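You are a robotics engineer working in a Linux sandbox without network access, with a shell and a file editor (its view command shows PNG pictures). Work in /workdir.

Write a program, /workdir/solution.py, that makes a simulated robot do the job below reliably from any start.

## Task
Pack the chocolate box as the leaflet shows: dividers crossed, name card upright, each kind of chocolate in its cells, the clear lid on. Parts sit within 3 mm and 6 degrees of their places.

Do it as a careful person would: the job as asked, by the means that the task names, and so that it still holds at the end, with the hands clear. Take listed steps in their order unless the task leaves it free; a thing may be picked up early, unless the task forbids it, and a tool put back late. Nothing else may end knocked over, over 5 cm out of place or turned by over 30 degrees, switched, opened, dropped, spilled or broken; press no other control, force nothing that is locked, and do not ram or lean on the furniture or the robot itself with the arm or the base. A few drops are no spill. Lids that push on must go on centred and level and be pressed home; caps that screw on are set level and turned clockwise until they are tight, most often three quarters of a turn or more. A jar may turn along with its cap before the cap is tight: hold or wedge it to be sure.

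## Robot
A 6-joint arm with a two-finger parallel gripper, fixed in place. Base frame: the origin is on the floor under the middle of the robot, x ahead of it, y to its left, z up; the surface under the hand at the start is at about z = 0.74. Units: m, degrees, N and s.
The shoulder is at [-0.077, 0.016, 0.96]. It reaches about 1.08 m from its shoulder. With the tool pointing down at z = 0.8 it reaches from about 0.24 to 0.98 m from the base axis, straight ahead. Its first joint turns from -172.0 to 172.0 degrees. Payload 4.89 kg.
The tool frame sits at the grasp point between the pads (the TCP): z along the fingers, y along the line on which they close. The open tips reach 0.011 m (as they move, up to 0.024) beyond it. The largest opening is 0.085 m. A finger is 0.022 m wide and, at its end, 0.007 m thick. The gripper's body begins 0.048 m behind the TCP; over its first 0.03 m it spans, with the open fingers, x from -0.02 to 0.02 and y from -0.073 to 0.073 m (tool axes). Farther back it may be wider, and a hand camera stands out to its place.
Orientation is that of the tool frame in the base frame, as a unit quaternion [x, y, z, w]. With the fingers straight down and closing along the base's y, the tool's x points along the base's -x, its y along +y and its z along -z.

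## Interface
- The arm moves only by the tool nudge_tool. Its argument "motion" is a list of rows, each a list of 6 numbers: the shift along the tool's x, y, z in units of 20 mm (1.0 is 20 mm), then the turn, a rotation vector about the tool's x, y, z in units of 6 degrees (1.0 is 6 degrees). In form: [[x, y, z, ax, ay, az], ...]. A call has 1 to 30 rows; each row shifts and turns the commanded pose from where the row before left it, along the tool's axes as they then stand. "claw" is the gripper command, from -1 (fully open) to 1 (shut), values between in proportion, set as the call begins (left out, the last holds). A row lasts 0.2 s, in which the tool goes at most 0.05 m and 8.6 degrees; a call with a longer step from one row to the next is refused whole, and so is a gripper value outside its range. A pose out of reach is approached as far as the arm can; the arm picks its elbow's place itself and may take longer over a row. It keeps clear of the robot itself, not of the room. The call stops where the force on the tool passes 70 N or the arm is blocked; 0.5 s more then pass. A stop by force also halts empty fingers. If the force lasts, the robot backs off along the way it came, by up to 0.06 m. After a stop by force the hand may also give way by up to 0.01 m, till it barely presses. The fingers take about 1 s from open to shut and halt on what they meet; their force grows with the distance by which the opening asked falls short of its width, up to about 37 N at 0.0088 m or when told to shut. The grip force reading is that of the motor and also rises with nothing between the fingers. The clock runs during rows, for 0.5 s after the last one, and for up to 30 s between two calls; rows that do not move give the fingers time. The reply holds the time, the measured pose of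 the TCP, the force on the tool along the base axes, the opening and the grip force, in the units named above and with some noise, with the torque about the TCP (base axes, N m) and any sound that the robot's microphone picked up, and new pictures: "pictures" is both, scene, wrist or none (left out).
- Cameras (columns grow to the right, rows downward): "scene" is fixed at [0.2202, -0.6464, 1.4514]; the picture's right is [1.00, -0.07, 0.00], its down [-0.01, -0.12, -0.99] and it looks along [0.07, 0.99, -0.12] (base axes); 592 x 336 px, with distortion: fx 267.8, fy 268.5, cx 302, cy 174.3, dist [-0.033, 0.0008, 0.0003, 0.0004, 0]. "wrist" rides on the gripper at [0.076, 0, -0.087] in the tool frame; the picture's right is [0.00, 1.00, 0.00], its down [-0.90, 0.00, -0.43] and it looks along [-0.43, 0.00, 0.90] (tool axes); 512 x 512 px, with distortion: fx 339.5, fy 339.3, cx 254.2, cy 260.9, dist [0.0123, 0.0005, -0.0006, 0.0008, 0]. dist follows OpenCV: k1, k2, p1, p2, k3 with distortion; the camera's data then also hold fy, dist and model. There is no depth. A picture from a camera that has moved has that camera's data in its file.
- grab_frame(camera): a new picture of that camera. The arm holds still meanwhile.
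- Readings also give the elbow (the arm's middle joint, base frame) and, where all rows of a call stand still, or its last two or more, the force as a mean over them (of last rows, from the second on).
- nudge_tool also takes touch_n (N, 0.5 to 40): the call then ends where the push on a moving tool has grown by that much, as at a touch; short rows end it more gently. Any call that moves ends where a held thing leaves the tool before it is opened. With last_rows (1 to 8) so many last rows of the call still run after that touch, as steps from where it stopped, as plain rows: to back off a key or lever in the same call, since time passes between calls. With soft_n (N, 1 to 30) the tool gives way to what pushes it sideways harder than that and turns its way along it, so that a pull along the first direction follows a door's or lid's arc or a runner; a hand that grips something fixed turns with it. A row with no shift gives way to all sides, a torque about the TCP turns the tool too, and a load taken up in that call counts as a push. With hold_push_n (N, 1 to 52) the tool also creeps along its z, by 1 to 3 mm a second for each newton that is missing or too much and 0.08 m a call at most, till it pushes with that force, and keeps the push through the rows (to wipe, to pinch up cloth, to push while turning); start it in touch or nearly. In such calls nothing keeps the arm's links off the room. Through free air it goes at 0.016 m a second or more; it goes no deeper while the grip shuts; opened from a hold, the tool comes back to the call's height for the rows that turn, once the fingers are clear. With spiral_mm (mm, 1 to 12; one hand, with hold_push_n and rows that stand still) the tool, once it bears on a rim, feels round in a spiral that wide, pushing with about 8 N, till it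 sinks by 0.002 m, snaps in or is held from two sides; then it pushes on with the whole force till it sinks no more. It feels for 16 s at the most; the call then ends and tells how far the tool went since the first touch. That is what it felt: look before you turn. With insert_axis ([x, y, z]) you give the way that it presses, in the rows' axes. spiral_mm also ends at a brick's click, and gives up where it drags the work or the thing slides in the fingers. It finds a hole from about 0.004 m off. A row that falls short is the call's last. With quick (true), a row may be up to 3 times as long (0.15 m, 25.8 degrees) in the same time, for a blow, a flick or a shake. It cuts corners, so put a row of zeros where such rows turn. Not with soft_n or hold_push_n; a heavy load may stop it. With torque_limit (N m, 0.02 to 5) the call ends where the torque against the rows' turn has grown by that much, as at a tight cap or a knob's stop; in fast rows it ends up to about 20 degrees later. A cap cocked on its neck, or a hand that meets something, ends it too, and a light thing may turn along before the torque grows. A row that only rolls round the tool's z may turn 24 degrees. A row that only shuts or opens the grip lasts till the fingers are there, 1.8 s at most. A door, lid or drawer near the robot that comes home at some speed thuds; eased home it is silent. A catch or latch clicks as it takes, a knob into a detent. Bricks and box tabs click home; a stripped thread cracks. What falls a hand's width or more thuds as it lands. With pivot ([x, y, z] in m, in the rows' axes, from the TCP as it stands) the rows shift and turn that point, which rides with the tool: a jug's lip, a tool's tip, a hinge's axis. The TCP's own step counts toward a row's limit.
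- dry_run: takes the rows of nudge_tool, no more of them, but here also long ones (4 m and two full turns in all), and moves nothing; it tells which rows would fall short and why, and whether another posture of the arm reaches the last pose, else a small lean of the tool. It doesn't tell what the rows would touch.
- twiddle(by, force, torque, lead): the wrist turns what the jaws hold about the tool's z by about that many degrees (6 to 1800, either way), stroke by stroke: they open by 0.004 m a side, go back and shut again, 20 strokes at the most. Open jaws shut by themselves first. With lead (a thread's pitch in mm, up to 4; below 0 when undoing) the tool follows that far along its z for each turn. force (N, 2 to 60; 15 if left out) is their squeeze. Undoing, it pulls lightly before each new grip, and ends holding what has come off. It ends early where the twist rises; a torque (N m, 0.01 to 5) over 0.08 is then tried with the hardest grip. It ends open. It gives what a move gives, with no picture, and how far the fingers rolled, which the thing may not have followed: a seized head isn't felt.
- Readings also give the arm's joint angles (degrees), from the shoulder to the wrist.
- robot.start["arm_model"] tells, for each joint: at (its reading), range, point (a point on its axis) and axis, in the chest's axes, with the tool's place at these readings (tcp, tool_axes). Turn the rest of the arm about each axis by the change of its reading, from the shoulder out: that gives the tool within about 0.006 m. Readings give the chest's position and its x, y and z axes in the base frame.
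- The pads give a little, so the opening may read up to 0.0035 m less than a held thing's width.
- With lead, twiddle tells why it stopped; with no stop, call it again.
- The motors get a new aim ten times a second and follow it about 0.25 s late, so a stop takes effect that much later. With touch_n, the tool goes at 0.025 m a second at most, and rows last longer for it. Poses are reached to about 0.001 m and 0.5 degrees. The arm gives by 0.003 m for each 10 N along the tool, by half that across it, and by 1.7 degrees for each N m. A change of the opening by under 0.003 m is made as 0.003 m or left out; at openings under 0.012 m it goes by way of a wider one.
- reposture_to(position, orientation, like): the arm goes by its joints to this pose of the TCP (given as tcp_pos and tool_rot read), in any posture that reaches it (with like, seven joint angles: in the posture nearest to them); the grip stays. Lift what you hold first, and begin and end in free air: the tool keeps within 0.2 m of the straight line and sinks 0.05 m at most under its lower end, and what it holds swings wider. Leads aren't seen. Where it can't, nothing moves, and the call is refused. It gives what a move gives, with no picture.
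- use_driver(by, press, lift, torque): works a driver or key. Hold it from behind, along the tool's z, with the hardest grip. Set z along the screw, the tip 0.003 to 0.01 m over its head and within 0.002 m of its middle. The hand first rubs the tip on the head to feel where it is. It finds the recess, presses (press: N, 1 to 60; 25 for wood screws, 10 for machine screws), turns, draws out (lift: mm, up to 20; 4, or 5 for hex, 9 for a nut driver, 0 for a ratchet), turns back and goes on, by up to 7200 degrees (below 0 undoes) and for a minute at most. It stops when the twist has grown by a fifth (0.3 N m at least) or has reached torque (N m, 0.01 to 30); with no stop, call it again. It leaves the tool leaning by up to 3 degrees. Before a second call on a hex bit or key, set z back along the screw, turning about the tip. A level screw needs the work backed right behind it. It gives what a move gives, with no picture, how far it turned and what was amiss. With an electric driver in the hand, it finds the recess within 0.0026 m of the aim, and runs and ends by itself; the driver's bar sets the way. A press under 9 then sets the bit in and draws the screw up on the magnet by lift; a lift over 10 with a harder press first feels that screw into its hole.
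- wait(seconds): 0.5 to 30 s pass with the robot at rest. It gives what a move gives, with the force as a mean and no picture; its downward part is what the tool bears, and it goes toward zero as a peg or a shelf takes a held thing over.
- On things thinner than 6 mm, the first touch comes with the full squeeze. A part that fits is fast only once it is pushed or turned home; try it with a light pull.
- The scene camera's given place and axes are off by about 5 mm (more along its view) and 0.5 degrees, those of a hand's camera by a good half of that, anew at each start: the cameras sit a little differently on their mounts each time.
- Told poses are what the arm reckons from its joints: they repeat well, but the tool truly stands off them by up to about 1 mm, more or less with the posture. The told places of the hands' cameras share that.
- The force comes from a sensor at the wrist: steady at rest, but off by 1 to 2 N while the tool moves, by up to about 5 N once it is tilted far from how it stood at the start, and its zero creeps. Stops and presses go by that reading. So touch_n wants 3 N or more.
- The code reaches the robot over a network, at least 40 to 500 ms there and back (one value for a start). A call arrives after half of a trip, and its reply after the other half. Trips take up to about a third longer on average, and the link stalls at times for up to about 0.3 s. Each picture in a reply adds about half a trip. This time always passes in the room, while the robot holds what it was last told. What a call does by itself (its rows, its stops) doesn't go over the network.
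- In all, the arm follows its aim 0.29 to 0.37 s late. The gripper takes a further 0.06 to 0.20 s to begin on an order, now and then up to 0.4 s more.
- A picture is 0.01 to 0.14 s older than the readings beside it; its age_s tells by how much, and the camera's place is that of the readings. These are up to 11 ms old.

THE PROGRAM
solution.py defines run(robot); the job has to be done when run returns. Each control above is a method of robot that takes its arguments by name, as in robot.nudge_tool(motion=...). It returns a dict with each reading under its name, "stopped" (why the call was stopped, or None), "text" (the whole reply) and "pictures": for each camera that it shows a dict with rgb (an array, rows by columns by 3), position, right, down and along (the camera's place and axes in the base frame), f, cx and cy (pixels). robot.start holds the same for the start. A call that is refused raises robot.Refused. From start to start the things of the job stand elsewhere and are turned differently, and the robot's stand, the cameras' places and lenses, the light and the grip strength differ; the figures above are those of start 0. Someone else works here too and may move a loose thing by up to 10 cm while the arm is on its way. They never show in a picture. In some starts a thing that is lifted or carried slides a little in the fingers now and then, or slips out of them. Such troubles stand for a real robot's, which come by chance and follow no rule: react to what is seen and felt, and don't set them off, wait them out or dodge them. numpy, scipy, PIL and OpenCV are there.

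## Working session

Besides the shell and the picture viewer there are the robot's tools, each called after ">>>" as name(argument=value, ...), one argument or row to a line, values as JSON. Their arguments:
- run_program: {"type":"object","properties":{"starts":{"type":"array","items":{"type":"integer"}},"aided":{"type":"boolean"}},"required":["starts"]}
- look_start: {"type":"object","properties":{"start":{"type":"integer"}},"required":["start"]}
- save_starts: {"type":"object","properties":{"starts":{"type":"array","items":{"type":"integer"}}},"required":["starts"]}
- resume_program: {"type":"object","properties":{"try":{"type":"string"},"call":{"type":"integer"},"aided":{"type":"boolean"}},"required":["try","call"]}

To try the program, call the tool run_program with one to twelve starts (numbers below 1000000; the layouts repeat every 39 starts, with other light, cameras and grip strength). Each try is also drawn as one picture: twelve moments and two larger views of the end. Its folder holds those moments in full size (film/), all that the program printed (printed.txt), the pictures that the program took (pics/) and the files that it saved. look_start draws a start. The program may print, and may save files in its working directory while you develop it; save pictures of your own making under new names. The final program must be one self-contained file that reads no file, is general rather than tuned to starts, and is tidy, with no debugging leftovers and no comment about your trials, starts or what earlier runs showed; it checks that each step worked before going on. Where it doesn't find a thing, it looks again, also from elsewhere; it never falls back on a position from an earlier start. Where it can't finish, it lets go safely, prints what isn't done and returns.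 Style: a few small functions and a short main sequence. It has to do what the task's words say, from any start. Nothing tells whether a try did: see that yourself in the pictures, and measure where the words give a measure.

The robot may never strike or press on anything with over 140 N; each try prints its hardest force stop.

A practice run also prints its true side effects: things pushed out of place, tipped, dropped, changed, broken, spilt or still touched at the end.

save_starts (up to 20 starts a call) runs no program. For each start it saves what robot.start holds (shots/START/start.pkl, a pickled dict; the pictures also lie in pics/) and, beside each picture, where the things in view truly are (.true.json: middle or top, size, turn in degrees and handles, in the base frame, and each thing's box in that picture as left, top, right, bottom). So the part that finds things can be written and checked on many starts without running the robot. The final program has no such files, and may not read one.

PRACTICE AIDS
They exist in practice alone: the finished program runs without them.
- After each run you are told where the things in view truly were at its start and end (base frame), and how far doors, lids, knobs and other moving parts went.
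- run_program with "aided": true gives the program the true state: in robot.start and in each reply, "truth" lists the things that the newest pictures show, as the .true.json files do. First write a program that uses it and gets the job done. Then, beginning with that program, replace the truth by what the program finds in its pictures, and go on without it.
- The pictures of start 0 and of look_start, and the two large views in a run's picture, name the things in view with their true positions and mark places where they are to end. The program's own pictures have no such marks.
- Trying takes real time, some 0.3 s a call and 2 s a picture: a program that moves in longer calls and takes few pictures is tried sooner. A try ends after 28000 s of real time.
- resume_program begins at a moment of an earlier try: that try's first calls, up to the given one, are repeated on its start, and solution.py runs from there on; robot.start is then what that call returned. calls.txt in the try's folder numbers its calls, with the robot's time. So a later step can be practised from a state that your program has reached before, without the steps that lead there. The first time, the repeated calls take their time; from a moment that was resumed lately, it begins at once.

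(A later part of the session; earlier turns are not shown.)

```bash
cd /workdir && cat src/a_core.py
```

```text
"""Pack the chocolate box in the leaflet's order: dividers, name card, chocolates, lid.

Lengths are in metres and angles in radians; poses are 4 x 4 matrices in the base frame.
The box's frame has x along its length and y toward the name card.
"""
from itertools import cycle, product

import cv2
import numpy as np
from numpy.linalg import inv, norm
from scipy.optimize import least_squares
from scipy.spatial import Delaunay
from scipy.spatial.transform import Rotation

MM, DEG = 0.001, np.pi / 180
TABLE = 0.74
STILL = [0.0] * 6
AXIS = np.array([0.06, 0.0, 0.96])
ARM, SIDESTEP, LINK, WRIST = 0.817, 0.134, 0.1, 0.242
MOST_STRETCH, MOST_ROLL = 0.985, 160 * DEG
CARRY = TABLE + 0.115


class Trouble(Exception):
    """A step did not work."""


class Slip(Trouble):
    """What the fingers held has left them."""


class Defeat(Exception):
    """A step has gone wrong too often to go on with it."""


# ---------------------------------------------------------------- geometry

def pose(place=(0, 0, 0), turn=(0, 0, 0)):
    matrix = np.eye(4)
    matrix[:3, :3] = cv2.Rodrigues(np.array(turn, float))[0]
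    matrix[:3, 3] = place
    return matrix


def level(x, y, z, yaw=0.0):
    return pose((x, y, z), (0, 0, yaw))


def tool_pose(place, heading, lean=0.0):
    """Fingers down, the camera looking toward `heading`; a positive lean tips it back, and lifts it."""
    return pose(place, (0, 0, heading)) @ pose(turn=(0, np.pi + lean, 0))


def put(frame, points):
    return np.asarray(points) @ frame[:3, :3].T + frame[:3, 3]


def raised(frame, height):
    return pose((0, 0, height)) @ frame


def wrap(angle, period=2 * np.pi):
    return (angle + period / 2) % period - period / 2


def yaw_of(frame):
    return np.arctan2(frame[1, 0], frame[0, 0])


def heading_of(tool):
    return np.arctan2(-tool[0, 1], tool[1, 1])


def tilt_of(frame):
    return np.arccos(np.clip(frame[2, 2], -1, 1))


def rotation_between(first, second):
    return Rotation.from_matrix(first[:3, :3].T @ second[:3, :3]).as_rotvec()


def block(*levels):
    """Corners of a convex solid from its (half length, half width, height) levels in mm."""
    return np.array([(i * a, j * b, z) for a, b, z in levels for i in (-1, 1) for j in (-1, 1)]) * MM


def turned(*levels):
    """Corners of a round solid from its (radius, height) levels in mm."""
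    angles = np.arange(20) * np.pi / 10
    return np.array([(r * np.cos(t), r * np.sin(t), z) for r, z in levels for t in angles]) * MM


# ---------------------------------------------------------------- colours

def ramp(value, low, high):
    return np.clip((value - low) / (high - low), 0, 1)


def tones(colour):
    """Redness, yellowness and lightness, all zero on the grey table."""
    red, green, blue = np.moveaxis(np.log(np.maximum(colour, 0) + 0.04), -1, 0)
    return red - green, green - blue, red


def crimson(red, yellow, light):
    return ramp(red - yellow, 0.2, 0.9)


def maroon(red, yellow, light):
    return np.maximum(crimson(red, yellow, light), 0.8 * ramp(red, 0.12, 0.3) * ramp(light, 0, -0.4))


def scarlet(red, yellow, light):
    return crimson(red, yellow, light) * ramp(red + light, 0.6, 1.2)


def berry(red, yellow, light):
    return ramp(red - yellow, 0.2, 0.45)


def gold(red, yellow, light):
    return ramp(yellow - 1.3 * red, 0.02, 0.2) * ramp(yellow, 0.15, 0.3)


def warm(red, yellow, light):
    return ramp(yellow, 0.1, 0.28)


def ivory(red, yellow, light):
    return np.clip(light + 2.5 * np.minimum(yellow, 0.2) - 4 * np.maximum(red - 0.08, 0), -0.8, 1)


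def cream(red, yellow, light):
    return ramp(yellow, 0.05, 0.14) * ramp(red, 0.34, 0.2) * ramp(light - red, -0.45, -0.1)


def paper(red, yellow, light):
    return ramp(light, 0.15, 0.45) * ramp(np.hypot(red, yellow), 0.25, 0.15)


def pale(red, yellow, light):
    return ramp(light - red, -0.8, -0.25) * ramp(yellow, 0.36, 0.22) * ramp(red, 0.4, 0.25)


def plain(red, yellow, light):
    return ramp(np.hypot(red, yellow), 0.22, 0.13) * ramp(light, -1.1, -0.8)


def bare(red, yellow, light):
    return ramp(np.hypot(red, yellow), 0.18, 0.1) * ramp(np.abs(light + 0.1), 0.4, 0.2)


def rosy(red, yellow, light):
    return ramp(red - yellow, 0.15, 0.4) * ramp(light - red, -0.9, -0.5)


def brown(red, yellow, light):
    return ramp(red + yellow, 0.17, 0.4) * ramp(yellow, 0.0, 0.09) * ramp(red, 0.08, 0.18)


def black(red, yellow, light):
    return ramp(light - red, -0.35, -0.75) * ramp(yellow, 0.32, 0.2)


def sooty(red, yellow, light):
    return ramp(red - yellow, 0.5, 0.3) * ramp(light, -0.2, -0.45) * ramp(yellow, 0.25, 0.15)


def tawny(red, yellow, light):
    return ramp(yellow, 0.08, 0.2) * ramp(red, 0.24, 0.34) * ramp(yellow - red, 0.1, 0) * ramp(light, -0.8, -0.5)


def sombre(red, yellow, light):
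    return np.minimum(red, 0.3) + np.clip(np.minimum(red, 0.3) - light, -0.1, 2) - 1.5 * ramp(red, 0.35, 0.8)


# ---------------------------------------------------------------- the hand

def finger_reach(width):
    return 0.0104 + np.sqrt(0.0572 ** 2 - (width / 2 - 0.0049) ** 2) - 0.043


def hand_shape(width):
    """Convex pieces of the gripper in the tool frame."""
    inner, tip = width / 2 / MM, finger_reach(width) / MM
    finger = [(11, inner, inner + 7, tip), (11, inner, inner + 13, tip - 28), (11, inner, inner + 25, tip - 36)]
    links = [(14, inner, inner + 26, tip - 36), (20, 20, max(inner + 32, 64), -52), (20, 20, max(inner + 32, 64), -78)]
    pieces = [np.array([(i * x, side * y, z) for x, *span, z in piece for y in span for i in (-1, 1)]) * MM
              for piece in (finger, links) for side in (-1, 1)]
    return pieces + [block((20, 38, -55), (38, 45, -80), (38, 45, -150))]


def hand_points(width):
    """Points on the gripper, its camera and the wrist."""
    camera = put(pose((0.076, 0, -0.095)), block((14, 25, -14), (14, 25, 14)))
    points = [piece * (part, 1, 1) for piece in hand_shape(width) for part in (1, 0.5, 0)]
    across = [np.linspace(piece[i], piece[i + 2], 4)[1:3] for piece in hand_shape(width)[:2] for i in (0, 1)]
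    return np.vstack(points + across + [camera, block((60, 60, -200), (60, 60, -290))])


def holding(height, turn, lean, width=0.02):
    """A thing's pose in the tool's frame when the fingertips are this high up its axis."""
    return inv(tool_pose((0, 0, height), turn, lean) @ pose((0, 0, -finger_reach(width))))


class Hand:
    """Moves the tool, and keeps track of the commanded pose on which the rows build."""

    def __init__(self, robot):
        self.robot = robot
        self.state = robot.start
        self.aim = self.pose
        self.heading = self.joint_heading()
        self.mount = np.eye(4)
        self.held, self.origin, self.trail = 0.0, None, []

    @property
    def pose(self):
        return pose(self.state["tcp_pos"], Rotation.from_quat(self.state["tool_rot"]).as_rotvec())

    @property
    def width(self):
        return self.state["width"]

    def joint_heading(self):
        joints = self.state["joint angles"]
        rough = (joints[0] - joints[-1]) * DEG
        return rough + wrap(heading_of(self.aim) - rough)

    def path(self, goals, step):
        """Poses from the commanded one through the goals, a row apart, within the last joint's range."""
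        poses, heading = [self.aim], self.heading
        for goal in goals:
            start, middle = poses[-1], arm_bearing(goal)
            swing = middle + wrap(heading_of(goal) - middle) - heading
            tip = rotation_between(start, level(0, 0, 0, -swing) @ goal)
            shift = goal[:3, 3] - start[:3, 3]
            count = int(max(norm(shift) / step, (abs(swing) + norm(tip)) / (8 * DEG))) + 1
            for part in np.arange(1, count + 1) / count:
                poses.append(level(0, 0, 0, swing * part) @ start @ pose(turn=tip * part))
                poses[-1][:3, 3] = start[:3, 3] + shift * part
            heading += swing
        return poses

    def send(self, poses, **options):
        rows = [[*map(float, (inv(a) @ b)[:3, 3] / 0.02), *map(float, rotation_between(a, b) / (6 * DEG))]
                for a, b in zip(poses, poses[1:])]
        self.state = self.robot.nudge_tool(motion=rows, **options)
        self.follow(poses)
        if self.held:
            self.trail.append(self.aim[:3, 3])
        return self.state["stopped"]

    def move(self, *goals, step=0.035, **options):
        """Go through the goals; returns why the tool stopped early, or None."""
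        poses = self.path(goals, step)
        for first in range(0, len(poses) - 1, 30):
            stopped = self.send(poses[first:first + 31], **options)
            self.check_hold()
            if stopped:
                return stopped
        return None

    def swivel(self, goal):
        """Turn the tool on the spot by the shortest way, carrying on after a stop."""
        for _ in range(2):
            turn = rotation_between(self.aim, goal)
            if not self.send([self.aim @ pose(turn=turn * part) for part in np.linspace(0, 1, 17)]):
                return

    def travel(self, goal):
        """Up, across and down."""
        height = max(CARRY, self.aim[2, 3], goal[2, 3])
        over = [within_reach(raised(end, height - end[2, 3])) for end in (self.aim, goal)]
        near = norm(goal[:2, 3] - self.aim[:2, 3]) < 0.02 and norm(rotation_between(self.aim, goal)) < 10 * DEG
        stopped = self.move(*([] if near else over), goal)
        if stopped:
            raise Trouble(stopped)

    def follow(self, poses):
        """Bring the record of the commanded pose into line with a call's outcome."""
        now, self.aim = self.pose, poses[-1].copy()
        if self.state["stopped"]:
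            steps = [a + (b - a) * part for a, b in zip(poses, poses[1:]) for part in np.linspace(0, 1, 60)]
            near = min(steps, key=lambda p: norm(p[:3, 3] - now[:3, 3]) + 0.05 * norm(p[:3, :3] - now[:3, :3]))
            self.aim = pose(near[:3, 3], Rotation.from_matrix(near[:3, :3]).as_rotvec())
        miss, twist = now[:3, 3] - self.aim[:3, 3], rotation_between(self.aim, now)
        if norm(self.state["contact_force"]) < 4 or self.state["stopped"]:
            self.aim = self.aim @ pose(turn=twist * (1 if norm(twist) > 1.2 * DEG else 0.04))
            self.aim[:3, 3] += miss * (1 if norm(miss) > 2.5 * MM else 0.15)
        self.heading = self.joint_heading()

    def grip(self, width):
        self.held = 0.0
        if width < 0.085 or self.width < 0.083:
            self.robot.nudge_tool(motion=[STILL] * 3, claw=float(np.clip(1 - width / 0.0425, -1, 1)))
            self.state = self.robot.nudge_tool(motion=[STILL] * 2)

    def take(self, name, least, most):
        """Shut the fingers on a thing whose width lies between these."""
        self.grip(0)
        if not least < self.width < most:
            self.grip(self.width + 0.008)
            raise Trouble(f"the {name} is not between the fingers")
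        self.held, self.origin, self.trail = self.width, self.aim, [self.aim[:3, 3]]

    def check_hold(self):
        if self.held and (self.width < self.held / 2 or "left the tool" in (self.state["stopped"] or "")):
            self.held = 0.0
            raise Slip("it slipped out of the fingers")

    def let_go(self, opening=0.009):
        self.grip(self.width + opening)
        self.rise(0.035)

    def rise(self, height):
        self.move(within_reach(raised(self.aim, height)), step=0.009)

    def lower(self, goal, force=4, step=0.003):
        """Go down to a pose or to a touch; returns how high above the pose the tool is."""
        self.move(goal, step=step, touch_n=force)
        return self.pose[2, 3] - goal[2, 3]

    def set_down(self, goal, doubt=0.005):
        """Carry what is held to about this pose, feel for the surface under it and let go."""
        self.travel(within_reach(raised(goal, doubt + 0.015)))
        self.lower(raised(goal, -doubt), step=0.002)
        if not self.state["stopped"]:
            raise Trouble("there is nothing to set it down on")
        self.let_go()

    def press(self, force):
        self.state = self.robot.nudge_tool(motion=[STILL] * 8, hold_push_n=force)
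        self.aim = self.pose

    def look_at(self, place, distance, heading=None, slant=20 * DEG):
        """A picture with a place this far below the camera and `slant` ahead of it, leaning if it is far."""
        heading = bearing(place) if heading is None else heading
        back = pose((distance * np.tan(slant) - 0.076, 0, 0.087 - distance))
        options = [tool_pose(place, heading, lean * DEG) @ back for lean in (0, -8, 8, -16, 16, -24)]
        self.travel(within_reach(next(filter(reachable, options), min(options, key=stretch))))
        return self.look()

    def look(self):
        self.state = self.robot.nudge_tool(motion=[STILL] * 2, pictures="wrist")
        self.check_hold()
        return View(self.state["pictures"]["wrist"], self.mount, self.pose, self.width)


def bearing(place):
    """The direction of a place from the first joint's axis."""
    return np.arctan2(place[1] - AXIS[1], place[0] - AXIS[0])


def arm_bearing(tool):
    """The first joint's angle at this pose of the tool."""
    wrist = put(tool, (0, 0, -WRIST))
    return bearing(wrist) - np.arcsin(min(SIDESTEP / norm((wrist - AXIS)[:2]), 1))


def wrist_axes(tool):
    """The directions of the fourth and the fifth joint's axes at this pose."""
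    across = level(0, 0, 0, arm_bearing(tool))[:3, 1]
    link = np.cross(tool[:3, 2], across)
    return across, link / norm(link)


def stretch(tool):
    """How much of the arm's length this pose takes."""
    across, link = wrist_axes(tool)
    return norm(put(tool, (0, 0, -WRIST)) - LINK * link - SIDESTEP * across - AXIS) / ARM


def roll_of(tool):
    """How far the last joint is from its middle at this pose."""
    return np.arccos(np.clip(-tool[:3, 0] @ wrist_axes(tool)[1], -1, 1))


def in_range(place):
    return 0.3 < norm((place - AXIS)[:2]) < 1.15


def reachable(tool):
    return in_range(put(tool, (0, 0, -WRIST))) and stretch(tool) < MOST_STRETCH and roll_of(tool) < MOST_ROLL


def handiest(frame, hold):
    """The tool's pose that has a held thing at this frame or turned half round, whichever rolls the wrist less."""
    return min((frame @ level(0, 0, 0, turn) @ inv(hold) for turn in (0, np.pi)), key=roll_of)


def within_reach(tool):
    """The pose, drawn toward the robot or away from it as far as needed."""
    outward = pose(level(0, 0, 0, bearing(tool[:3, 3]))[:3, 0] * 0.005)
    while stretch(tool) > MOST_STRETCH:
        tool = inv(outward) @ tool
    while norm((put(tool, (0, 0, -WRIST)) - AXIS)[:2]) < 0.3:
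        tool = outward @ tool
    return tool


# ---------------------------------------------------------------- pictures

class View:
    """A white-balanced picture with its camera, and with the gripper masked out."""

    def __init__(self, picture, mount=np.eye(4), tool=None, width=0.085):
        rgb = picture["rgb"].astype(np.float32)
        bright = rgb.max(2)
        grey = (bright > 60) & (bright < 240) & (bright - rgb.min(2) < 0.22 * bright)
        self.colour = rgb / (np.median(rgb[grey], 0) if grey.mean() > 0.01 else 128)
        self.tones = tones(cv2.GaussianBlur(self.colour, (0, 0), 0.7))
        self.lens = np.array([[picture["f"], 0, picture["cx"]], [0, picture["fy"], picture["cy"]], [0, 0, 1]])
        self.dist = np.array(picture["dist"], float)
        axes = np.array([picture["right"], picture["down"], picture["along"]]).T
        self.told = pose(picture["position"], Rotation.from_matrix(axes).as_rotvec())
        self.mount, self.tool, self.width = mount, tool, width
        self.hidden = np.zeros(bright.shape, bool)
        if tool is not None:
            self.hidden = self.covered(hand_shape(width), tool, 6)

    @property
    def camera(self):
        return self.told @ self.mount

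    def pixels(self, points):
        local = put(inv(self.camera), points)
        depth = np.maximum(local[..., 2], 0.01)
        x, y = local[..., 0] / depth, local[..., 1] / depth
        k1, k2, p1, p2 = self.dist[:4]
        r = np.minimum(x * x + y * y, 3)
        gain = 1 + k1 * r + k2 * r * r
        bent = [x * gain + 2 * p1 * x * y + p2 * (r + 2 * x * x), y * gain + 2 * p2 * x * y + p1 * (r + 2 * y * y)]
        return np.stack(bent, -1) * self.lens[[0, 1], [0, 1]] + self.lens[:2, 2]

    def rays(self, pixels):
        flat = cv2.undistortPoints(np.array(pixels, float).reshape(-1, 1, 2), self.lens, self.dist)[:, 0]
        return np.c_[flat, np.ones(len(flat))] @ self.camera[:3, :3].T

    def on_plane(self, pixels, height):
        eye, rays = self.camera[:3, 3], self.rays(pixels)
        return eye + rays * ((height - eye[2]) / np.minimum(rays[:, 2:], -0.01))

    def sample(self, pixels):
        at = np.float32(pixels)
        return cv2.remap(self.colour, at[..., 0], at[..., 1], cv2.INTER_CUBIC, borderMode=cv2.BORDER_REPLICATE)

    def covered(self, shape, frame, margin=0):
        mask = np.zeros(self.colour.shape[:2], np.uint8)
        for piece in shape:
            cv2.fillConvexPoly(mask, cv2.convexHull(np.int32(self.pixels(put(frame, piece)).round())), 1)
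        return cv2.dilate(mask, disc(margin)) > 0

    def shows(self, pixels, border=5):
        rows, columns = self.hidden.shape
        inside = np.clip(pixels, border, [columns - 1 - border, rows - 1 - border])
        return (inside == pixels).all(-1) & ~self.hidden[np.int32(inside[..., 1]), np.int32(inside[..., 0])]


class Chart:
    """How much of a colour the pictures show on a level plane, seen from straight above."""

    def __init__(self, views, colour, middle, span, cell=0.003):
        steps = np.arange(-span, span, cell)
        self.cell, self.points = cell, middle + np.stack(np.meshgrid(steps, steps, [0]), -1)[:, :, 0]
        total, count = 0, 0
        for view in views:
            pixels = np.float32(view.pixels(self.points))
            rays = self.points - view.camera[:3, 3]
            weight = view.shows(pixels) * (rays[..., 2] / norm(rays, axis=2)) ** 10
            total = total + weight * cv2.remap(colour(*view.tones), pixels[..., 0], pixels[..., 1], cv2.INTER_LINEAR)
            count = count + weight
        self.share = np.float32(np.where(count > 0, total / np.maximum(count, 1e-12), 0.3))

    def around(self, inner, outer):
        """For each place: the colour's share in a ring round it."""
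        ring = disc(round(outer / self.cell))
        hole = round(inner / self.cell)
        ring = ring - np.pad(disc(hole), len(ring) // 2 - hole) * (hole > 0)
        return cv2.filter2D(self.share, -1, np.float32(ring / ring.sum()))

    def contrast(self, shape, yaw, margin):
        """For each place: the colour's share in the shape's footprint, less that in a margin round it."""
        half = int((max(norm(piece[:, :2], axis=1).max() for piece in shape) + margin) / self.cell) + 2
        inside = np.zeros((2 * half + 1,) * 2, np.uint8)
        for piece in shape:
            corners = (put(level(0, 0, 0, yaw), piece)[:, :2] / self.cell + half) * 16
            cv2.fillConvexPoly(inside, cv2.convexHull(np.int32(corners)), 1, shift=4)
        around = cv2.dilate(inside, disc(round(margin / self.cell))) - inside
        return cv2.filter2D(self.share, -1, np.float32(inside / inside.sum() - around / around.sum()))

    def best(self, shape, yaws, weight=1):
        """The level pose in which the shape stands out most, and by how much."""
        peaks = [(*cv2.minMaxLoc(self.contrast(shape, yaw, 0.012) * weight)[1::2], yaw) for yaw in yaws]
        score, at, yaw = max(peaks)
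        return level(*self.points[at[::-1]][:2], TABLE, yaw), score


def disc(radius):
    return cv2.getStructuringElement(cv2.MORPH_ELLIPSE, (2 * radius + 1,) * 2)


def silhouette(view, shape, frame, spacing=3, screens=()):
    """Points of a shape on its outline where no screen hides it, and the outward normals there in the picture."""
    hulls = []
    for piece in [*shape, *screens]:
        pixels = view.pixels(put(frame, piece))
        order = cv2.convexHull(np.float32(pixels), returnPoints=False)[:, 0]
        along = np.roll(pixels[order], -1, 0) - pixels[order]
        length = norm(along, axis=1) + 1e-9
        hulls.append((piece[order], pixels[order], along[:, ::-1] * (1, -1) / length[:, None], length))
    found = []
    for number, (corners, _, normals, length) in enumerate(hulls[:len(shape)]):
        ends = np.cumsum(np.minimum(length, 900))
        stations = np.arange(spacing / 2, ends[-1], spacing)
        side = np.searchsorted(ends, stations)
        back = (ends[side] - stations) / np.minimum(length, 900)[side]
        points = corners[side] * back[:, None] + np.roll(corners, -1, 0)[side] * (1 - back[:, None])
        pixels = view.pixels(put(frame, points))
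        keep = view.shows(pixels)
        for _, others, outward, _ in hulls[:number] + hulls[number + 1:]:
            keep &= (((pixels + 0.4 * normals[side])[:, None] - others) * outward).sum(2).max(1) > 0
        found.append(np.c_[points, normals[side]][keep])
    found = np.vstack(found)
    return found[:, :3], found[:, 3:]


def edges_near(view, pixels, normals, colour, reach):
    """Where the colour ends along each normal, to a fraction of a pixel, and whether it does."""
    steps = np.arange(-reach - 3, reach + 3.1, 0.5)
    profile = view.sample(pixels[:, None] + steps[:, None] * normals[:, None])
    score = colour(*tones(profile))
    drop = (score[:, :-6] + score[:, 1:-5] - score[:, 5:-1] - score[:, 6:])[:, 3:-3] / 2
    best = (drop - 0.1 * np.abs(steps[6:-6]) / reach).argmax(1) + 6
    window = profile[np.arange(len(pixels))[:, None], best[:, None] + np.arange(-5, 6)]
    inner, outer = window[:, :2].mean(1, keepdims=True), window[:, -2:].mean(1, keepdims=True)
    share = ((window - outer) * (inner - outer)).sum(2) / (((inner - outer) ** 2).sum(2) + 1e-6)
    found = pixels + normals * (steps[best] + (np.clip(share, -0.1, 1.1).sum(1) - 5.5) / 2)[:, None]
    return found, (drop.max(1) > 0.2) & view.shows(found)


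def fit(views, shape, colour, place, spread, reaches=(12, 6, 3, 3), screens=()):
    """Fit a shape's outline to the pictures.

    place(numbers, view) gives the shape's pose; the numbers start at zero and may stray by about
    `spread`. Returns the numbers and the share of the outline that lies on an edge.
    """
    numbers, spread = np.zeros(len(spread)), np.array(spread)
    for reach in reaches:
        marks, expected, scale = [], 0, max(0.5, reach / 5)
        for view in views:
            frame = place(numbers * spread, view)
            points, normals = silhouette(view, shape, frame, screens=screens)
            expected += len(points)
            if len(points):
                found, good = edges_near(view, view.pixels(put(frame, points)), normals, colour, reach)
                marks.append((view, points[good], normals[good], found[good]))

        def misses(trial):
            return np.concatenate([((view.pixels(put(place(trial * spread, view), points)) - found) * normals).sum(1)
                                   for view, points, normals, found in marks])

        def costs(trial):
            miss = misses(trial) / scale
            return np.r_[scale * np.sign(miss) * np.sqrt(np.log1p(miss ** 2)), 0.5 * trial]

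        if expected < 12:
            return numbers * spread, 0.0
        numbers = least_squares(costs, numbers, max_nfev=12).x
    slack = 3.0 if np.allclose(views[0].mount, np.eye(4)) else 1.3
    return numbers * spread, (np.abs(misses(numbers)) < slack).sum() / expected


def best_of(fits):
    return max(fits, key=lambda each: each[1])


def fit_level(views, shape, colour, guess, stray=0.01, **options):
    """The pose of a thing that stands on a level surface, and how well it fits, allowing for an error in height."""
    spread = (stray, stray, 0.0003, 10 * stray)
    (x, y, _, yaw), match = fit(views, shape, colour, lambda n, _: guess @ level(*n), spread, **options)
    return guess @ level(x, y, 0, yaw), match
```

```bash
cd /workdir && cat src/c_parts.py src/e_scene.py
```

```text
# ---------------------------------------------------------------- dividers and card

FLOOR = 0.005
THICKNESS = (0.001, 0.0045)
CARD_SCREEN = block((81, 3, 10), (81, 5, 34))
SIDESTEPS = ((0, 0), (0, 0.8), (0, -0.8), (1.2, 0), (-1.2, 0), (0, 1.6), (0, -1.6), (1.2, 0.8), (-1.2, -0.8),
             (1.2, -0.8), (-1.2, 0.8), (2.4, 0), (-2.4, 0))


class Part:
    """A divider or the card: its frame is at the middle of its lower edge, with x along it.

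    `marks` are its notches, or the berries printed on the card; `trail` is where it was last carried.
    """

    def __init__(self, name, length, height, marks, slot, place):
        self.name, self.length, self.height = name, length * MM, height * MM
        self.is_card, self.marks = name == "name card", np.array(marks) * MM
        self.colour, self.edge = (paper, ivory) if self.is_card else (gold, gold)
        self.shape = [block((length / 2 - 3, 1.5, 0), (length / 2, 1.5, 4), (length / 2, 1.5, height))]
        self.middle = pose((0, 0, self.height / 2))
        self.slot = level(0, slot * MM, 0.008)
        self.place = level(place[0] * MM, place[1] * MM, FLOOR, place[2] * DEG)
        self.trail, self.fitted = [], False


def make_parts():
    long = ("long divider", 159, 16, [(x, 0, 12.5) for x in (-40, 0, 40)])
    short = ("short divider", 118, 16, [(x, 0, 3.5) for x in (-20, 20)])
    card = ("name card", 158, 32, [(x, 0, 22.5) for x in (-63.5, 63.5)])
    return [Part(*long, -80, (0, 16, 0)), Part(*long, -48, (0, -24, 0)), Part(*short, -16, (0, -4, 90)),
            Part(*short, 16, (-40, -4, 90)), Part(*short, 48, (40, -4, 90)), Part(*card, 80, (0, 62.3, 0))]


def way_home(part, box, hold):
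    """The tool's pose that puts a held part in its place; a divider may go in either way round."""
    return box @ part.place @ inv(hold) if part.is_card else handiest(box @ part.place, hold)


def choose_hold(part, frame, box):
    """How to hold a part so that both its slot in the rack and its place are within reach."""
    options = []
    for lean in np.array([0, -8, 8, -16, 16, -24, 24]) * DEG:
        for turn in (0, np.pi):
            hold = holding(part.height - 0.008 + 0.008 * abs(np.sin(lean)), turn, lean)
            ends = [raised(frame @ inv(hold), 0.04), way_home(part, box, hold)]
            if all(map(reachable, ends)):
                options.append((20 * abs(lean) + max(map(roll_of, ends)), hold))
    if not options:
        raise Trouble(f"the {part.name} is out of reach")
    return min(options, key=lambda each: each[0])[1]


def fit_hold(view, part, hold):
    """How a part sits between the fingers, and how well that fits the picture."""
    spread = (0.006, 0.0005, 0.004, 0.4 * DEG)
    (x, y, _, yaw), match = fit([view], part.shape, part.edge, lambda n, _: view.tool @ hold @ level(*n),
                                spread, (24, 4, 3))
    return hold @ level(x, y, 0, yaw), match


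def fit_slot(view, part, frame):
    """Where a part stands in the rack, in whose slots it may lean."""
    def leaning(angle):
        turn = pose((0, 0, 0.008), (angle, 0, 0)) @ pose((0, 0, -0.008))
        return fit_level([view], [put(turn, part.shape[0])], part.edge, frame)

    return best_of(leaning(angle * DEG) for angle in (0, -4, 4, -8, 8))


def take_part(hand, scene, part, frame):
    """Lift a standing part by its upper edge; returns its pose in the tool's frame."""
    hold = choose_hold(part, frame, scene.box.pose)
    part.trail = [frame[:3, 3]]
    hand.grip(0.018)
    for height in (0.04, 0.022):
        hand.travel(raised(frame @ inv(hold), height))
        frame, match = fit_slot(hand.look(), part, frame)
        if match < 0.5:
            raise Trouble(f"the {part.name} is not where it stood")
    if hand.lower(frame @ inv(hold), 6, 0.004) > 0.003:
        raise Trouble(f"the fingers met something at the {part.name}")
    hand.take(part.name, *THICKNESS)
    hold[[0, 2], 3] = (inv(hand.pose) @ frame)[[0, 2], 3]
    part.trail = hand.trail
    scene.note_taken()
    hand.rise(0.03)
    return hold


def hover(hand, box, goal):
    """Go to a pose given in the box's frame, following the box if it has moved; returns a picture from there."""
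    for _ in range(3):
        hand.travel(within_reach(box.pose @ goal))
        view = hand.look()
        if box.track(view):
            return view
        seek(hand, box)
    raise Trouble("the box is hard to see")


def press_home(hand, part, box):
    """Press on a part's upper edge with the shut fingers."""
    hand.grip(0)
    tool = handiest(box.pose @ part.place, holding(part.height, 0, 0))
    hand.travel(raised(tool, 0.015))
    high = hand.lower(raised(tool, -0.002), 6, 0.0015) - 0.002
    hand.rise(0.03)
    if high > 0.002:
        raise Trouble(f"the {part.name} stands too high")


def insert(hand, part, box, hold):
    """Lower a held part into its slots, trying a little to the sides if it meets something."""
    for along, across in SIDESTEPS:
        view = hover(hand, box, raised(inv(box.pose) @ way_home(part, box.pose, hold), 0.026))
        hold, match = fit_hold(view, part, hold)
        if match < 0.4:
            raise Trouble(f"the {part.name} has turned in the fingers")
        home = way_home(part, box.pose, hold @ level(along * MM, across * MM, 0))
        hand.move(raised(home, 0.02), step=0.004)
        high = hand.lower(raised(home, -0.003), 6, 0.0015) - 0.003
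        if high < 0.005:
            hand.let_go()
            return press_home(hand, part, box) if high > 0.0012 else None
        hand.move(raised(home, 0.026), step=0.006)
    raise Trouble(f"the {part.name} does not go into its slots")


def in_place(view, part, box):
    """Whether a picture shows the part's upper edge where it belongs."""
    half, top = part.length / 2 / MM, part.height / MM
    upper, rest = block((half, 1.5, top - 6), (half, 1.5, top)), block((half + 6, 1.5, 0), (half + 6, 1.5, top - 3))
    shift, match = fit([view], [upper], part.edge, lambda n, _: box.pose @ part.place @ level(*n),
                       (0.002, MM, MM), (5, 3), [rest])
    return match > 0.65 and norm(shift * (0.4, 1, 1)) < 0.003


def fit_part(hand, scene, part):
    hand.grip(0.085)
    seek(hand, scene.rack)
    frame = recover(hand, scene, part) if part.trail else scene.rack.pose @ part.slot
    insert(hand, part, scene.box, take_part(hand, scene, part, frame))
    hand.grip(0.085)
    if not in_place(seek(hand, scene.box), part, scene.box):
        raise Trouble(f"the {part.name} is not in its place")
    part.fitted = True
# ---------------------------------------------------------------- what is on the table

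class Scene:
    """What is known of the table, and what has been tried, so that a new look or grip differs from the last.

    `front` takes base points into a frame at the lid whose y points to the leaflets, and `depth` is how
    far that way things have been seen to lie; `on_table` are places known to be on the table top.
    """

    def __init__(self, start):
        self.parts = make_parts()
        self.cells = [Cell(row, column) for row in range(3) for column in range(4)]
        self.box = Thing("box", BOX, maroon, crimson, 0.015)
        self.rack = Thing("rack", RACK, warm, warm, 0.016)
        self.lid = Thing("lid", LID, crimson, crimson, 0.04)
        self.table, self.front, self.depth, self.on_table = None, None, 0.0, [start]
        self.loose, self.visited, self.tried = [], [], []
        self.standpoints = cycle(((0, 0), (0.04, 9), (-0.07, -9), (0.04, -15), (-0.07, 15)))
        self.glances, self.rounds = cycle((0, 40, -40)), iter(range(70))
        self.note_taken()

    def note_taken(self):
        """Bring the looks of the rack and the box up to date when a part has moved over."""
        left, card = [part for part in self.parts if not part.trail], self.parts[-1]
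        self.rack.shape = RACK + [put(each.slot, each.shape[0]) for each in left if not each.is_card]
        self.rack.screens = [put(card.slot, CARD_SCREEN)] * bool(left)
        self.box.screens = [put(card.place, CARD_SCREEN)] * (not left)

    def survey(self, hand):
        """Look over the whole table for the rack, the lid, the chocolates and free room."""
        hand.grip(0.085)
        middle = self.box.pose[:3, 3]
        views = survey(hand, middle, *next(self.standpoints))
        if self.front is None:
            self.find_front(hand, views)
        self.table, spots = Chart(views, bare, middle, 0.5, 0.005), spot_chocolates(views, middle, 0.62)
        sure = [spot.place for spot in spots if stands_free(views, spot)] + [put(self.rack.pose, (0, 0.08, 0))]
        self.depth += max(self.behind(sure).max(), 0)
        self.note(spots, middle, 0.62)
        self.on_table += [spot.place for spot in self.loose if spot.score > 0.7]

    def find_front(self, hand, views):
        """Find the rack and the lid; the lid lies square to the table, between the box and the leaflets."""
        for thing in (self.lid, self.rack):
            frame, match = thing.search(views)
            thing.pose = frame if match > 0.3 else None
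            seek(hand, thing)
            self.on_table += list(put(thing.pose, block((45, 70, 0))))
        self.lid.first, lid = self.lid.pose, self.lid.pose[:3, 3]
        back = sum((lid - other)[:2] / norm((lid - other)[:2]) for other in (AXIS, self.box.pose[:3, 3]))
        self.front = inv(max((self.lid.pose @ level(0, 0, 0, turn * np.pi / 2) for turn in range(4)),
                             key=lambda frame: frame[:2, 1] @ back))

    def behind(self, points):
        """How far points are behind everything that is known to lie in front of the leaflets."""
        return put(self.front, points)[..., 1] - self.depth

    def note(self, spots, middle, well_seen):
        """Bring the list of loose chocolates up to date with the spots in new pictures of a place."""
        taken = ((self.box, (92, 76)), (self.rack, (50, 102)), (self.lid, (92, 76)))
        self.loose = [spot for spot in self.loose if norm((spot.place - middle)[:2]) > well_seen]
        for spot in spots:
            spot.score *= ramp(self.behind(spot.place), 0.14, 0.06)
            known = any(norm(spot.place - other.place) < 0.02 for other in self.loose)
            hidden = any(covers(thing, spot.place, size) for thing, size in taken)
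            if spot.score > 0.15 and not known and not hidden:
                self.loose.append(spot)

    def likeliest(self, kind):
        """The most promising spot of a kind and its promise, which falls with each visit to it."""
        promises = [(spot, spot.score * 0.7 ** self.visits(spot.place)) for spot in self.loose if spot.kind is kind]
        return best_of(promises + [(None, 0)])

    def visits(self, place):
        return sum(norm(place - other) < 0.025 for other in self.visited)

    def repeats(self, tool):
        """How often much the same grip has been tried."""
        return sum(norm((tool - other)[:3, 3]) < 0.008 and abs(tool[:3, 1] @ other[:3, 1]) > 0.93
                   and tool[:3, 2] @ other[:3, 2] > 0.98 for other in self.tried)

    def standing(self):
        """The parts that are known to stand in the rack or in the box, with their poses."""
        return ([(part, self.rack.pose @ part.slot) for part in self.parts if not part.trail]
                + [(part, self.box.pose @ part.place) for part in self.parts if part.fitted])

    def solids(self, place):
        """What the hand may meet on its way to a place: (pose, half length, half width, rounding, height) in mm."""
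        box, lid = self.box.pose, self.lid.pose
        solids = [(self.rack.pose, 45, 97, 0, 14), (lid, 88, 72, 0, 37), (lid, 34, 11, 0, 54), (box, 88, 72, 0, 5)]
        solids += [(box @ level(x * MM, y * MM, 0), length, width, 0, 22.7)
                   for x, y, length, width in ((80, 0, 4, 68), (-80, 0, 4, 68), (0, 66, 84, 2), (0, -63, 84, 5))]
        solids += [(frame, part.length / 2 / MM, 3, 0, part.height / MM) for part, frame in self.standing()]
        small = [(box @ cell.place, *((12.5, 12.5, 0) if cell.kind.square else (0, 0, 13.5)), 25)
                 for cell in self.cells if cell.filled]
        small += [(level(*spot.place[:2], TABLE), 0, 0, 18, 37) for spot in self.loose if spot.score > 0.3]
        solids += [solid for solid in small if norm((solid[0][:3, 3] - place)[:2]) > 0.018]
        if self.parts[-1].fitted and covers(self.box, place, (84, 68)):
            behind_card = (box @ level(0, 0.091, 0), 79, 30, 0, 37)
            return [behind_card] + [solid for solid in solids if solid[0][2, 3] + solid[-1] * MM > TABLE + 0.023]
        return solids

    def clearance(self, points, place):
        """How far each point is from the things round a place."""
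        gaps = []
        for frame, length, width, rounding, height in self.solids(place):
            local = put(inv(frame), points) / MM
            beyond = np.abs(local[..., :2]) - (length, width)
            aside = norm(np.maximum(beyond, 0), axis=-1) + np.minimum(beyond.max(-1), 0) - rounding
            gaps.append(np.maximum(aside, local[..., 2] - height))
        return np.min(gaps, 0) * MM

    def overhang(self, points, place):
        """How far each point reaches behind the work, where the leaflets stand."""
        local = put(self.front, points)
        return np.maximum(local[..., 1] - 0.25 * local[..., 2] - max(put(self.front, place)[1] + 0.035, -0.03), 0)

    def easiest(self, frames, hold, width, load=None):
        """Of the tool's poses that have a held thing at one of these frames: the one with most room, and its merit."""
        tools = [tool for tool in (frame @ inv(hold) for frame in frames)
                 if tool[2, 2] < -np.cos(48.5 * DEG) and abs(tool[2, 1]) < 0.55 and reachable(tool)]
        if not tools:
            return None, -np.inf
        place = put(frames[0], MIDDLE[:3, 3])
        shape = hand_points(width) if load is None else np.vstack([hand_points(width), put(hold, load)])
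        points = np.array([put(tool, shape) for tool in tools])
        room = (np.minimum(self.clearance(points, place).min(1), 0.006 if load is None else 0.03)
                - 0.3 * self.overhang(points, place).max(1) - np.maximum(TABLE - points[..., 2].min(1), 0))
        costs = [0.5 * roll_of(tool) + 10 * abs(tool[2, 1]) + 2 * self.repeats(tool) for tool in tools]
        return best_of(zip(tools, room / MM - costs))

    def free_place(self, near):
        """A bare patch of table amid the things on it, well within reach."""
        share = self.table.around(0, 0.05) + self.table.around(0.05, 0.11)
        places = self.table.points.reshape(-1, 3)
        amid = Delaunay(np.array(self.on_table)[:, :2]).find_simplex(places[:, :2]) >= 0
        merit = (share.ravel() + 12 * np.minimum(self.clearance(places - (0, 0, 1), AXIS), 0.09)
                 - 3 * np.maximum(np.abs(norm((places - AXIS)[:, :2], axis=1) - 0.56) - 0.1, 0)
                 - 0.2 * norm(places - near, axis=1) - 5 * np.maximum(put(self.front, places)[:, 1] + 0.2, 0))
        return places[amid][merit[amid].argmax()]

    def clear_patch(self, hand, near):
        """A free place, chosen again after a look at it."""
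        place = self.free_place(near)
        self.note(spot_chocolates([hand.look_at(place, 0.33)], place, 0.18), place, 0.1)
        return self.free_place(place)
```

```bash
cd /workdir && cat src/b_find.py; cat ed.py; cat build.py
```

```text
# ---------------------------------------------------------------- box, rack and lid

BOX = [block((88.5, 72.5, 0), (88.5, 72.5, 5.3)), block((83.7, 67.7, 0), (83.7, 67.7, 22.7))]
RACK = [block((45, 97, 0), (45, 97, 14))]
LOOP = np.array([(x, side * y, z) for x, y, *heights in ((5, 4.7, 37, 46.6), (26, 11, 37, 54), (34, 10, 40, 49))
                 for side in (-1, 1) for z in heights]) * MM
LID = [block((5, 72.3, 36.9), (5, 72.3, 37.2)), block((6, 7.5, 37), (6, 7.5, 51.5)), LOOP, LOOP * (-1, 1, 1)]


class Thing:
    """A large thing on the table, known by its colour and outline."""

    def __init__(self, name, shape, colour, edge, height):
        self.name, self.shape, self.colour, self.edge, self.height = name, shape, colour, edge, height
        self.pose, self.first, self.moved, self.screens, self.trail = None, None, 0.0, [], []

    def fit(self, views, guess, stray=0.01, reaches=(20, 10, 5, 3)):
        return fit_level(views, self.shape, self.edge, guess, stray, reaches=reaches, screens=self.screens)

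    def track(self, view):
        """Correct the pose a little from a close picture; tells whether the thing is still there."""
        frame, match = self.fit([view], self.pose, 0.0007, (6, 3, 3))
        if match > 0.6:
            self.pose = frame
        return match > 0.6

    def search(self, views):
        """The likeliest pose in these pictures, and how well it fits."""
        middle = np.mean([view.on_plane(view.lens[:2, 2], TABLE + self.height)[0] for view in views], 0)
        span = 0.6 if len(views) > 1 else min(1.25 * norm(middle - views[0].camera[:3, 3]), 0.6)
        turns = np.arange(-180, 180, 5) * DEG if self.pose is None else yaw_of(self.pose) + np.arange(-90, 90, 5) * DEG
        guess, score = Chart(views, self.colour, middle, span).best(self.shape, turns)
        guesses = [guess] + [guess @ level(0, 0, 0, np.pi / 2)] * (self.pose is None)
        frame, match = best_of(self.fit(views, each) for each in guesses)
        return frame, min(match, 1.6 * score)

    def update(self, views, least=0.55):
        """Follow the thing to where these pictures show it; tells whether they do."""
        found = [(None, 0) if self.pose is None else self.fit(views, self.pose, 0.003, (12, 6, 3, 3))]
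        if found[0][1] < 0.8:
            found.append(self.search(views))
        frame, match = best_of(found)
        if match >= least:
            self.moved = np.inf if self.pose is None else norm((frame - self.pose)[:3, 3])
            self.pose = frame
        return match >= least


def look_about(hand):
    """Pictures all round from where the hand is."""
    place = np.r_[hand.aim[:2, 3], TABLE + 0.38]
    for turn in (0, 55, 105, -55, -105):
        hand.travel(within_reach(tool_pose(place, bearing(place) + turn * DEG, -22 * DEG)))
        yield hand.look()


def close_view(hand, thing):
    view = hand.look_at(thing.pose[:3, 3], 0.25)
    if not thing.update([view]):
        raise Trouble(f"the {thing.name} is not where it seemed to be")
    return view


def seek(hand, thing):
    """Look where a thing was last seen, then from higher up, then all round; returns a picture of it."""
    for height in (0.25, 0.42) if thing.pose is not None else ():
        view = hand.look_at(thing.pose[:3, 3], height)
        if thing.update([view]):
            return view if height < 0.3 and thing.moved < 0.02 else close_view(hand, thing)
    sightings = []
    for view in look_about(hand):
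        frame, match = thing.search([view])
        if in_range(frame[:3, 3]):
            sightings.append((match, frame[:3, 3]))
            if match > 0.7:
                break
    for _, place in sorted(sightings, key=lambda each: -each[0])[:3]:
        if thing.update([hand.look_at(place, 0.42)]):
            return close_view(hand, thing)
    raise Trouble(f"the {thing.name} is not to be seen")


def survey(hand, middle, farther, aside):
    """Six pictures of the table round a place, from standpoints shifted outward and by some degrees aside."""
    views = []
    for radius, lean, turns in ((0.53, 7, (26, 0, -28)), (0.75, -12, (-26, -4, 20))):
        for way in bearing(middle) + (np.array(turns) + aside) * DEG:
            hand.travel(tool_pose(put(level(*AXIS[:2], TABLE, way), (radius + farther, 0, 0.36)), way, lean * DEG))
            views.append(hand.look())
    return views


def front_score(views, box):
    """How much more gold lettering the front wall shows than the back wall."""
    x, z = np.meshgrid(np.linspace(-0.03, 0.03, 60), np.linspace(0.009, 0.019, 8))
    scores = []
    for side in (-1, 1):
        view = max(views, key=lambda each: side * put(inv(box), each.camera[:3, 3])[1])
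        red, yellow, _ = tones(view.sample(view.pixels(put(box, np.stack([x, x * 0 + side * 0.0677, z], -1)))))
        scores.append(np.percentile(yellow - red, 85))
    return scores[0] - scores[1]


def calibrate(hand, box):
    """Look at the box from four sides, to learn how the camera sits and which wall is the front."""
    seek(hand, box)
    views = []
    sides = ((0.19, 20, 0.03), (0.24, 34, -0.05), (0.3, 8, 0.08), (0.22, 34, 0))
    for quarter, (height, slant, aside) in enumerate(sides):
        heading = yaw_of(box.pose) + quarter * np.pi / 2
        middle = bearing(box.pose[:3, 3]) - 11 * DEG
        heading = middle + np.clip(wrap(heading - middle), -150 * DEG, 150 * DEG)
        place = put(level(*box.pose[:3, 3], heading), (0, aside, 0))
        views.append(hand.look_at(place, height, heading, slant * DEG))

    def place(numbers, view):
        view.mount = pose(numbers[3:6], numbers[6:])
        return box.pose @ level(numbers[0], numbers[1], 0, numbers[2])

    spread = [0.01, 0.01, 0.1] + [0.003] * 3 + [0.35 * DEG] * 3
    numbers, _ = fit(views, box.shape, box.edge, place, spread, (20, 10, 5, 3, 3), box.screens)
    frame = [place(numbers, view) for view in views][0]
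    matches = [fit([view], box.shape, box.edge, lambda *_: frame, [1], (3,), box.screens)[1] for view in views]
    front = front_score(views, frame)
    if min(matches) < 0.6 or abs(front) < 0.05:
        raise Trouble("the pictures of the box disagree")
    hand.mount, box.pose = views[0].mount, frame @ level(0, 0, 0, 0 if front > 0 else np.pi)
def sub(p,a,b,n=1):
    p='/workdir/src/'+p; s=open(p).read(); assert s.count(a)>=1,(p,a); open(p,'w').write(s.replace(a,b) if n==0 else s.replace(a,b,n))
def redef(p,name,new):
    """replace a top-level def/class, or a method (name starts with '.')"""
    import re
    p='/workdir/src/'+p; s=open(p).read()
    if name[0]=='.': m=re.search(r'^    def %s\(.*?(?=\n\n    def |\n\n    @|\n\n\n|\n?\Z)'%name[1:],s,re.S|re.M)
    else: m=re.search(r'^(def|class) %s\b.*?(?=\n\n\n|\n?\Z)'%name,s,re.S|re.M)
    assert m,(p,name); a,b=m.span()
    if not new: a-=2 if name[0]=='.' else 3
    open(p,'w').write(s[:a]+new.strip('\n')+s[b:])
import sys,glob
parts=[open(f).read().strip() for f in sorted(glob.glob('src/[a-y]_*.py'))]
text='\n\n\n'.join(parts)+'\n'
if len(sys.argv)>1 and sys.argv[1]!='final':
    text+='\n\n'+open('src/zdev.py').read()
    for f in sys.argv[1:]:
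        if f!='dev': text+='\n\n'+open(f).read()
open('solution.py','w').write(text)
compile(text,'solution.py','exec'); print(len(text.splitlines()),'lines')
```

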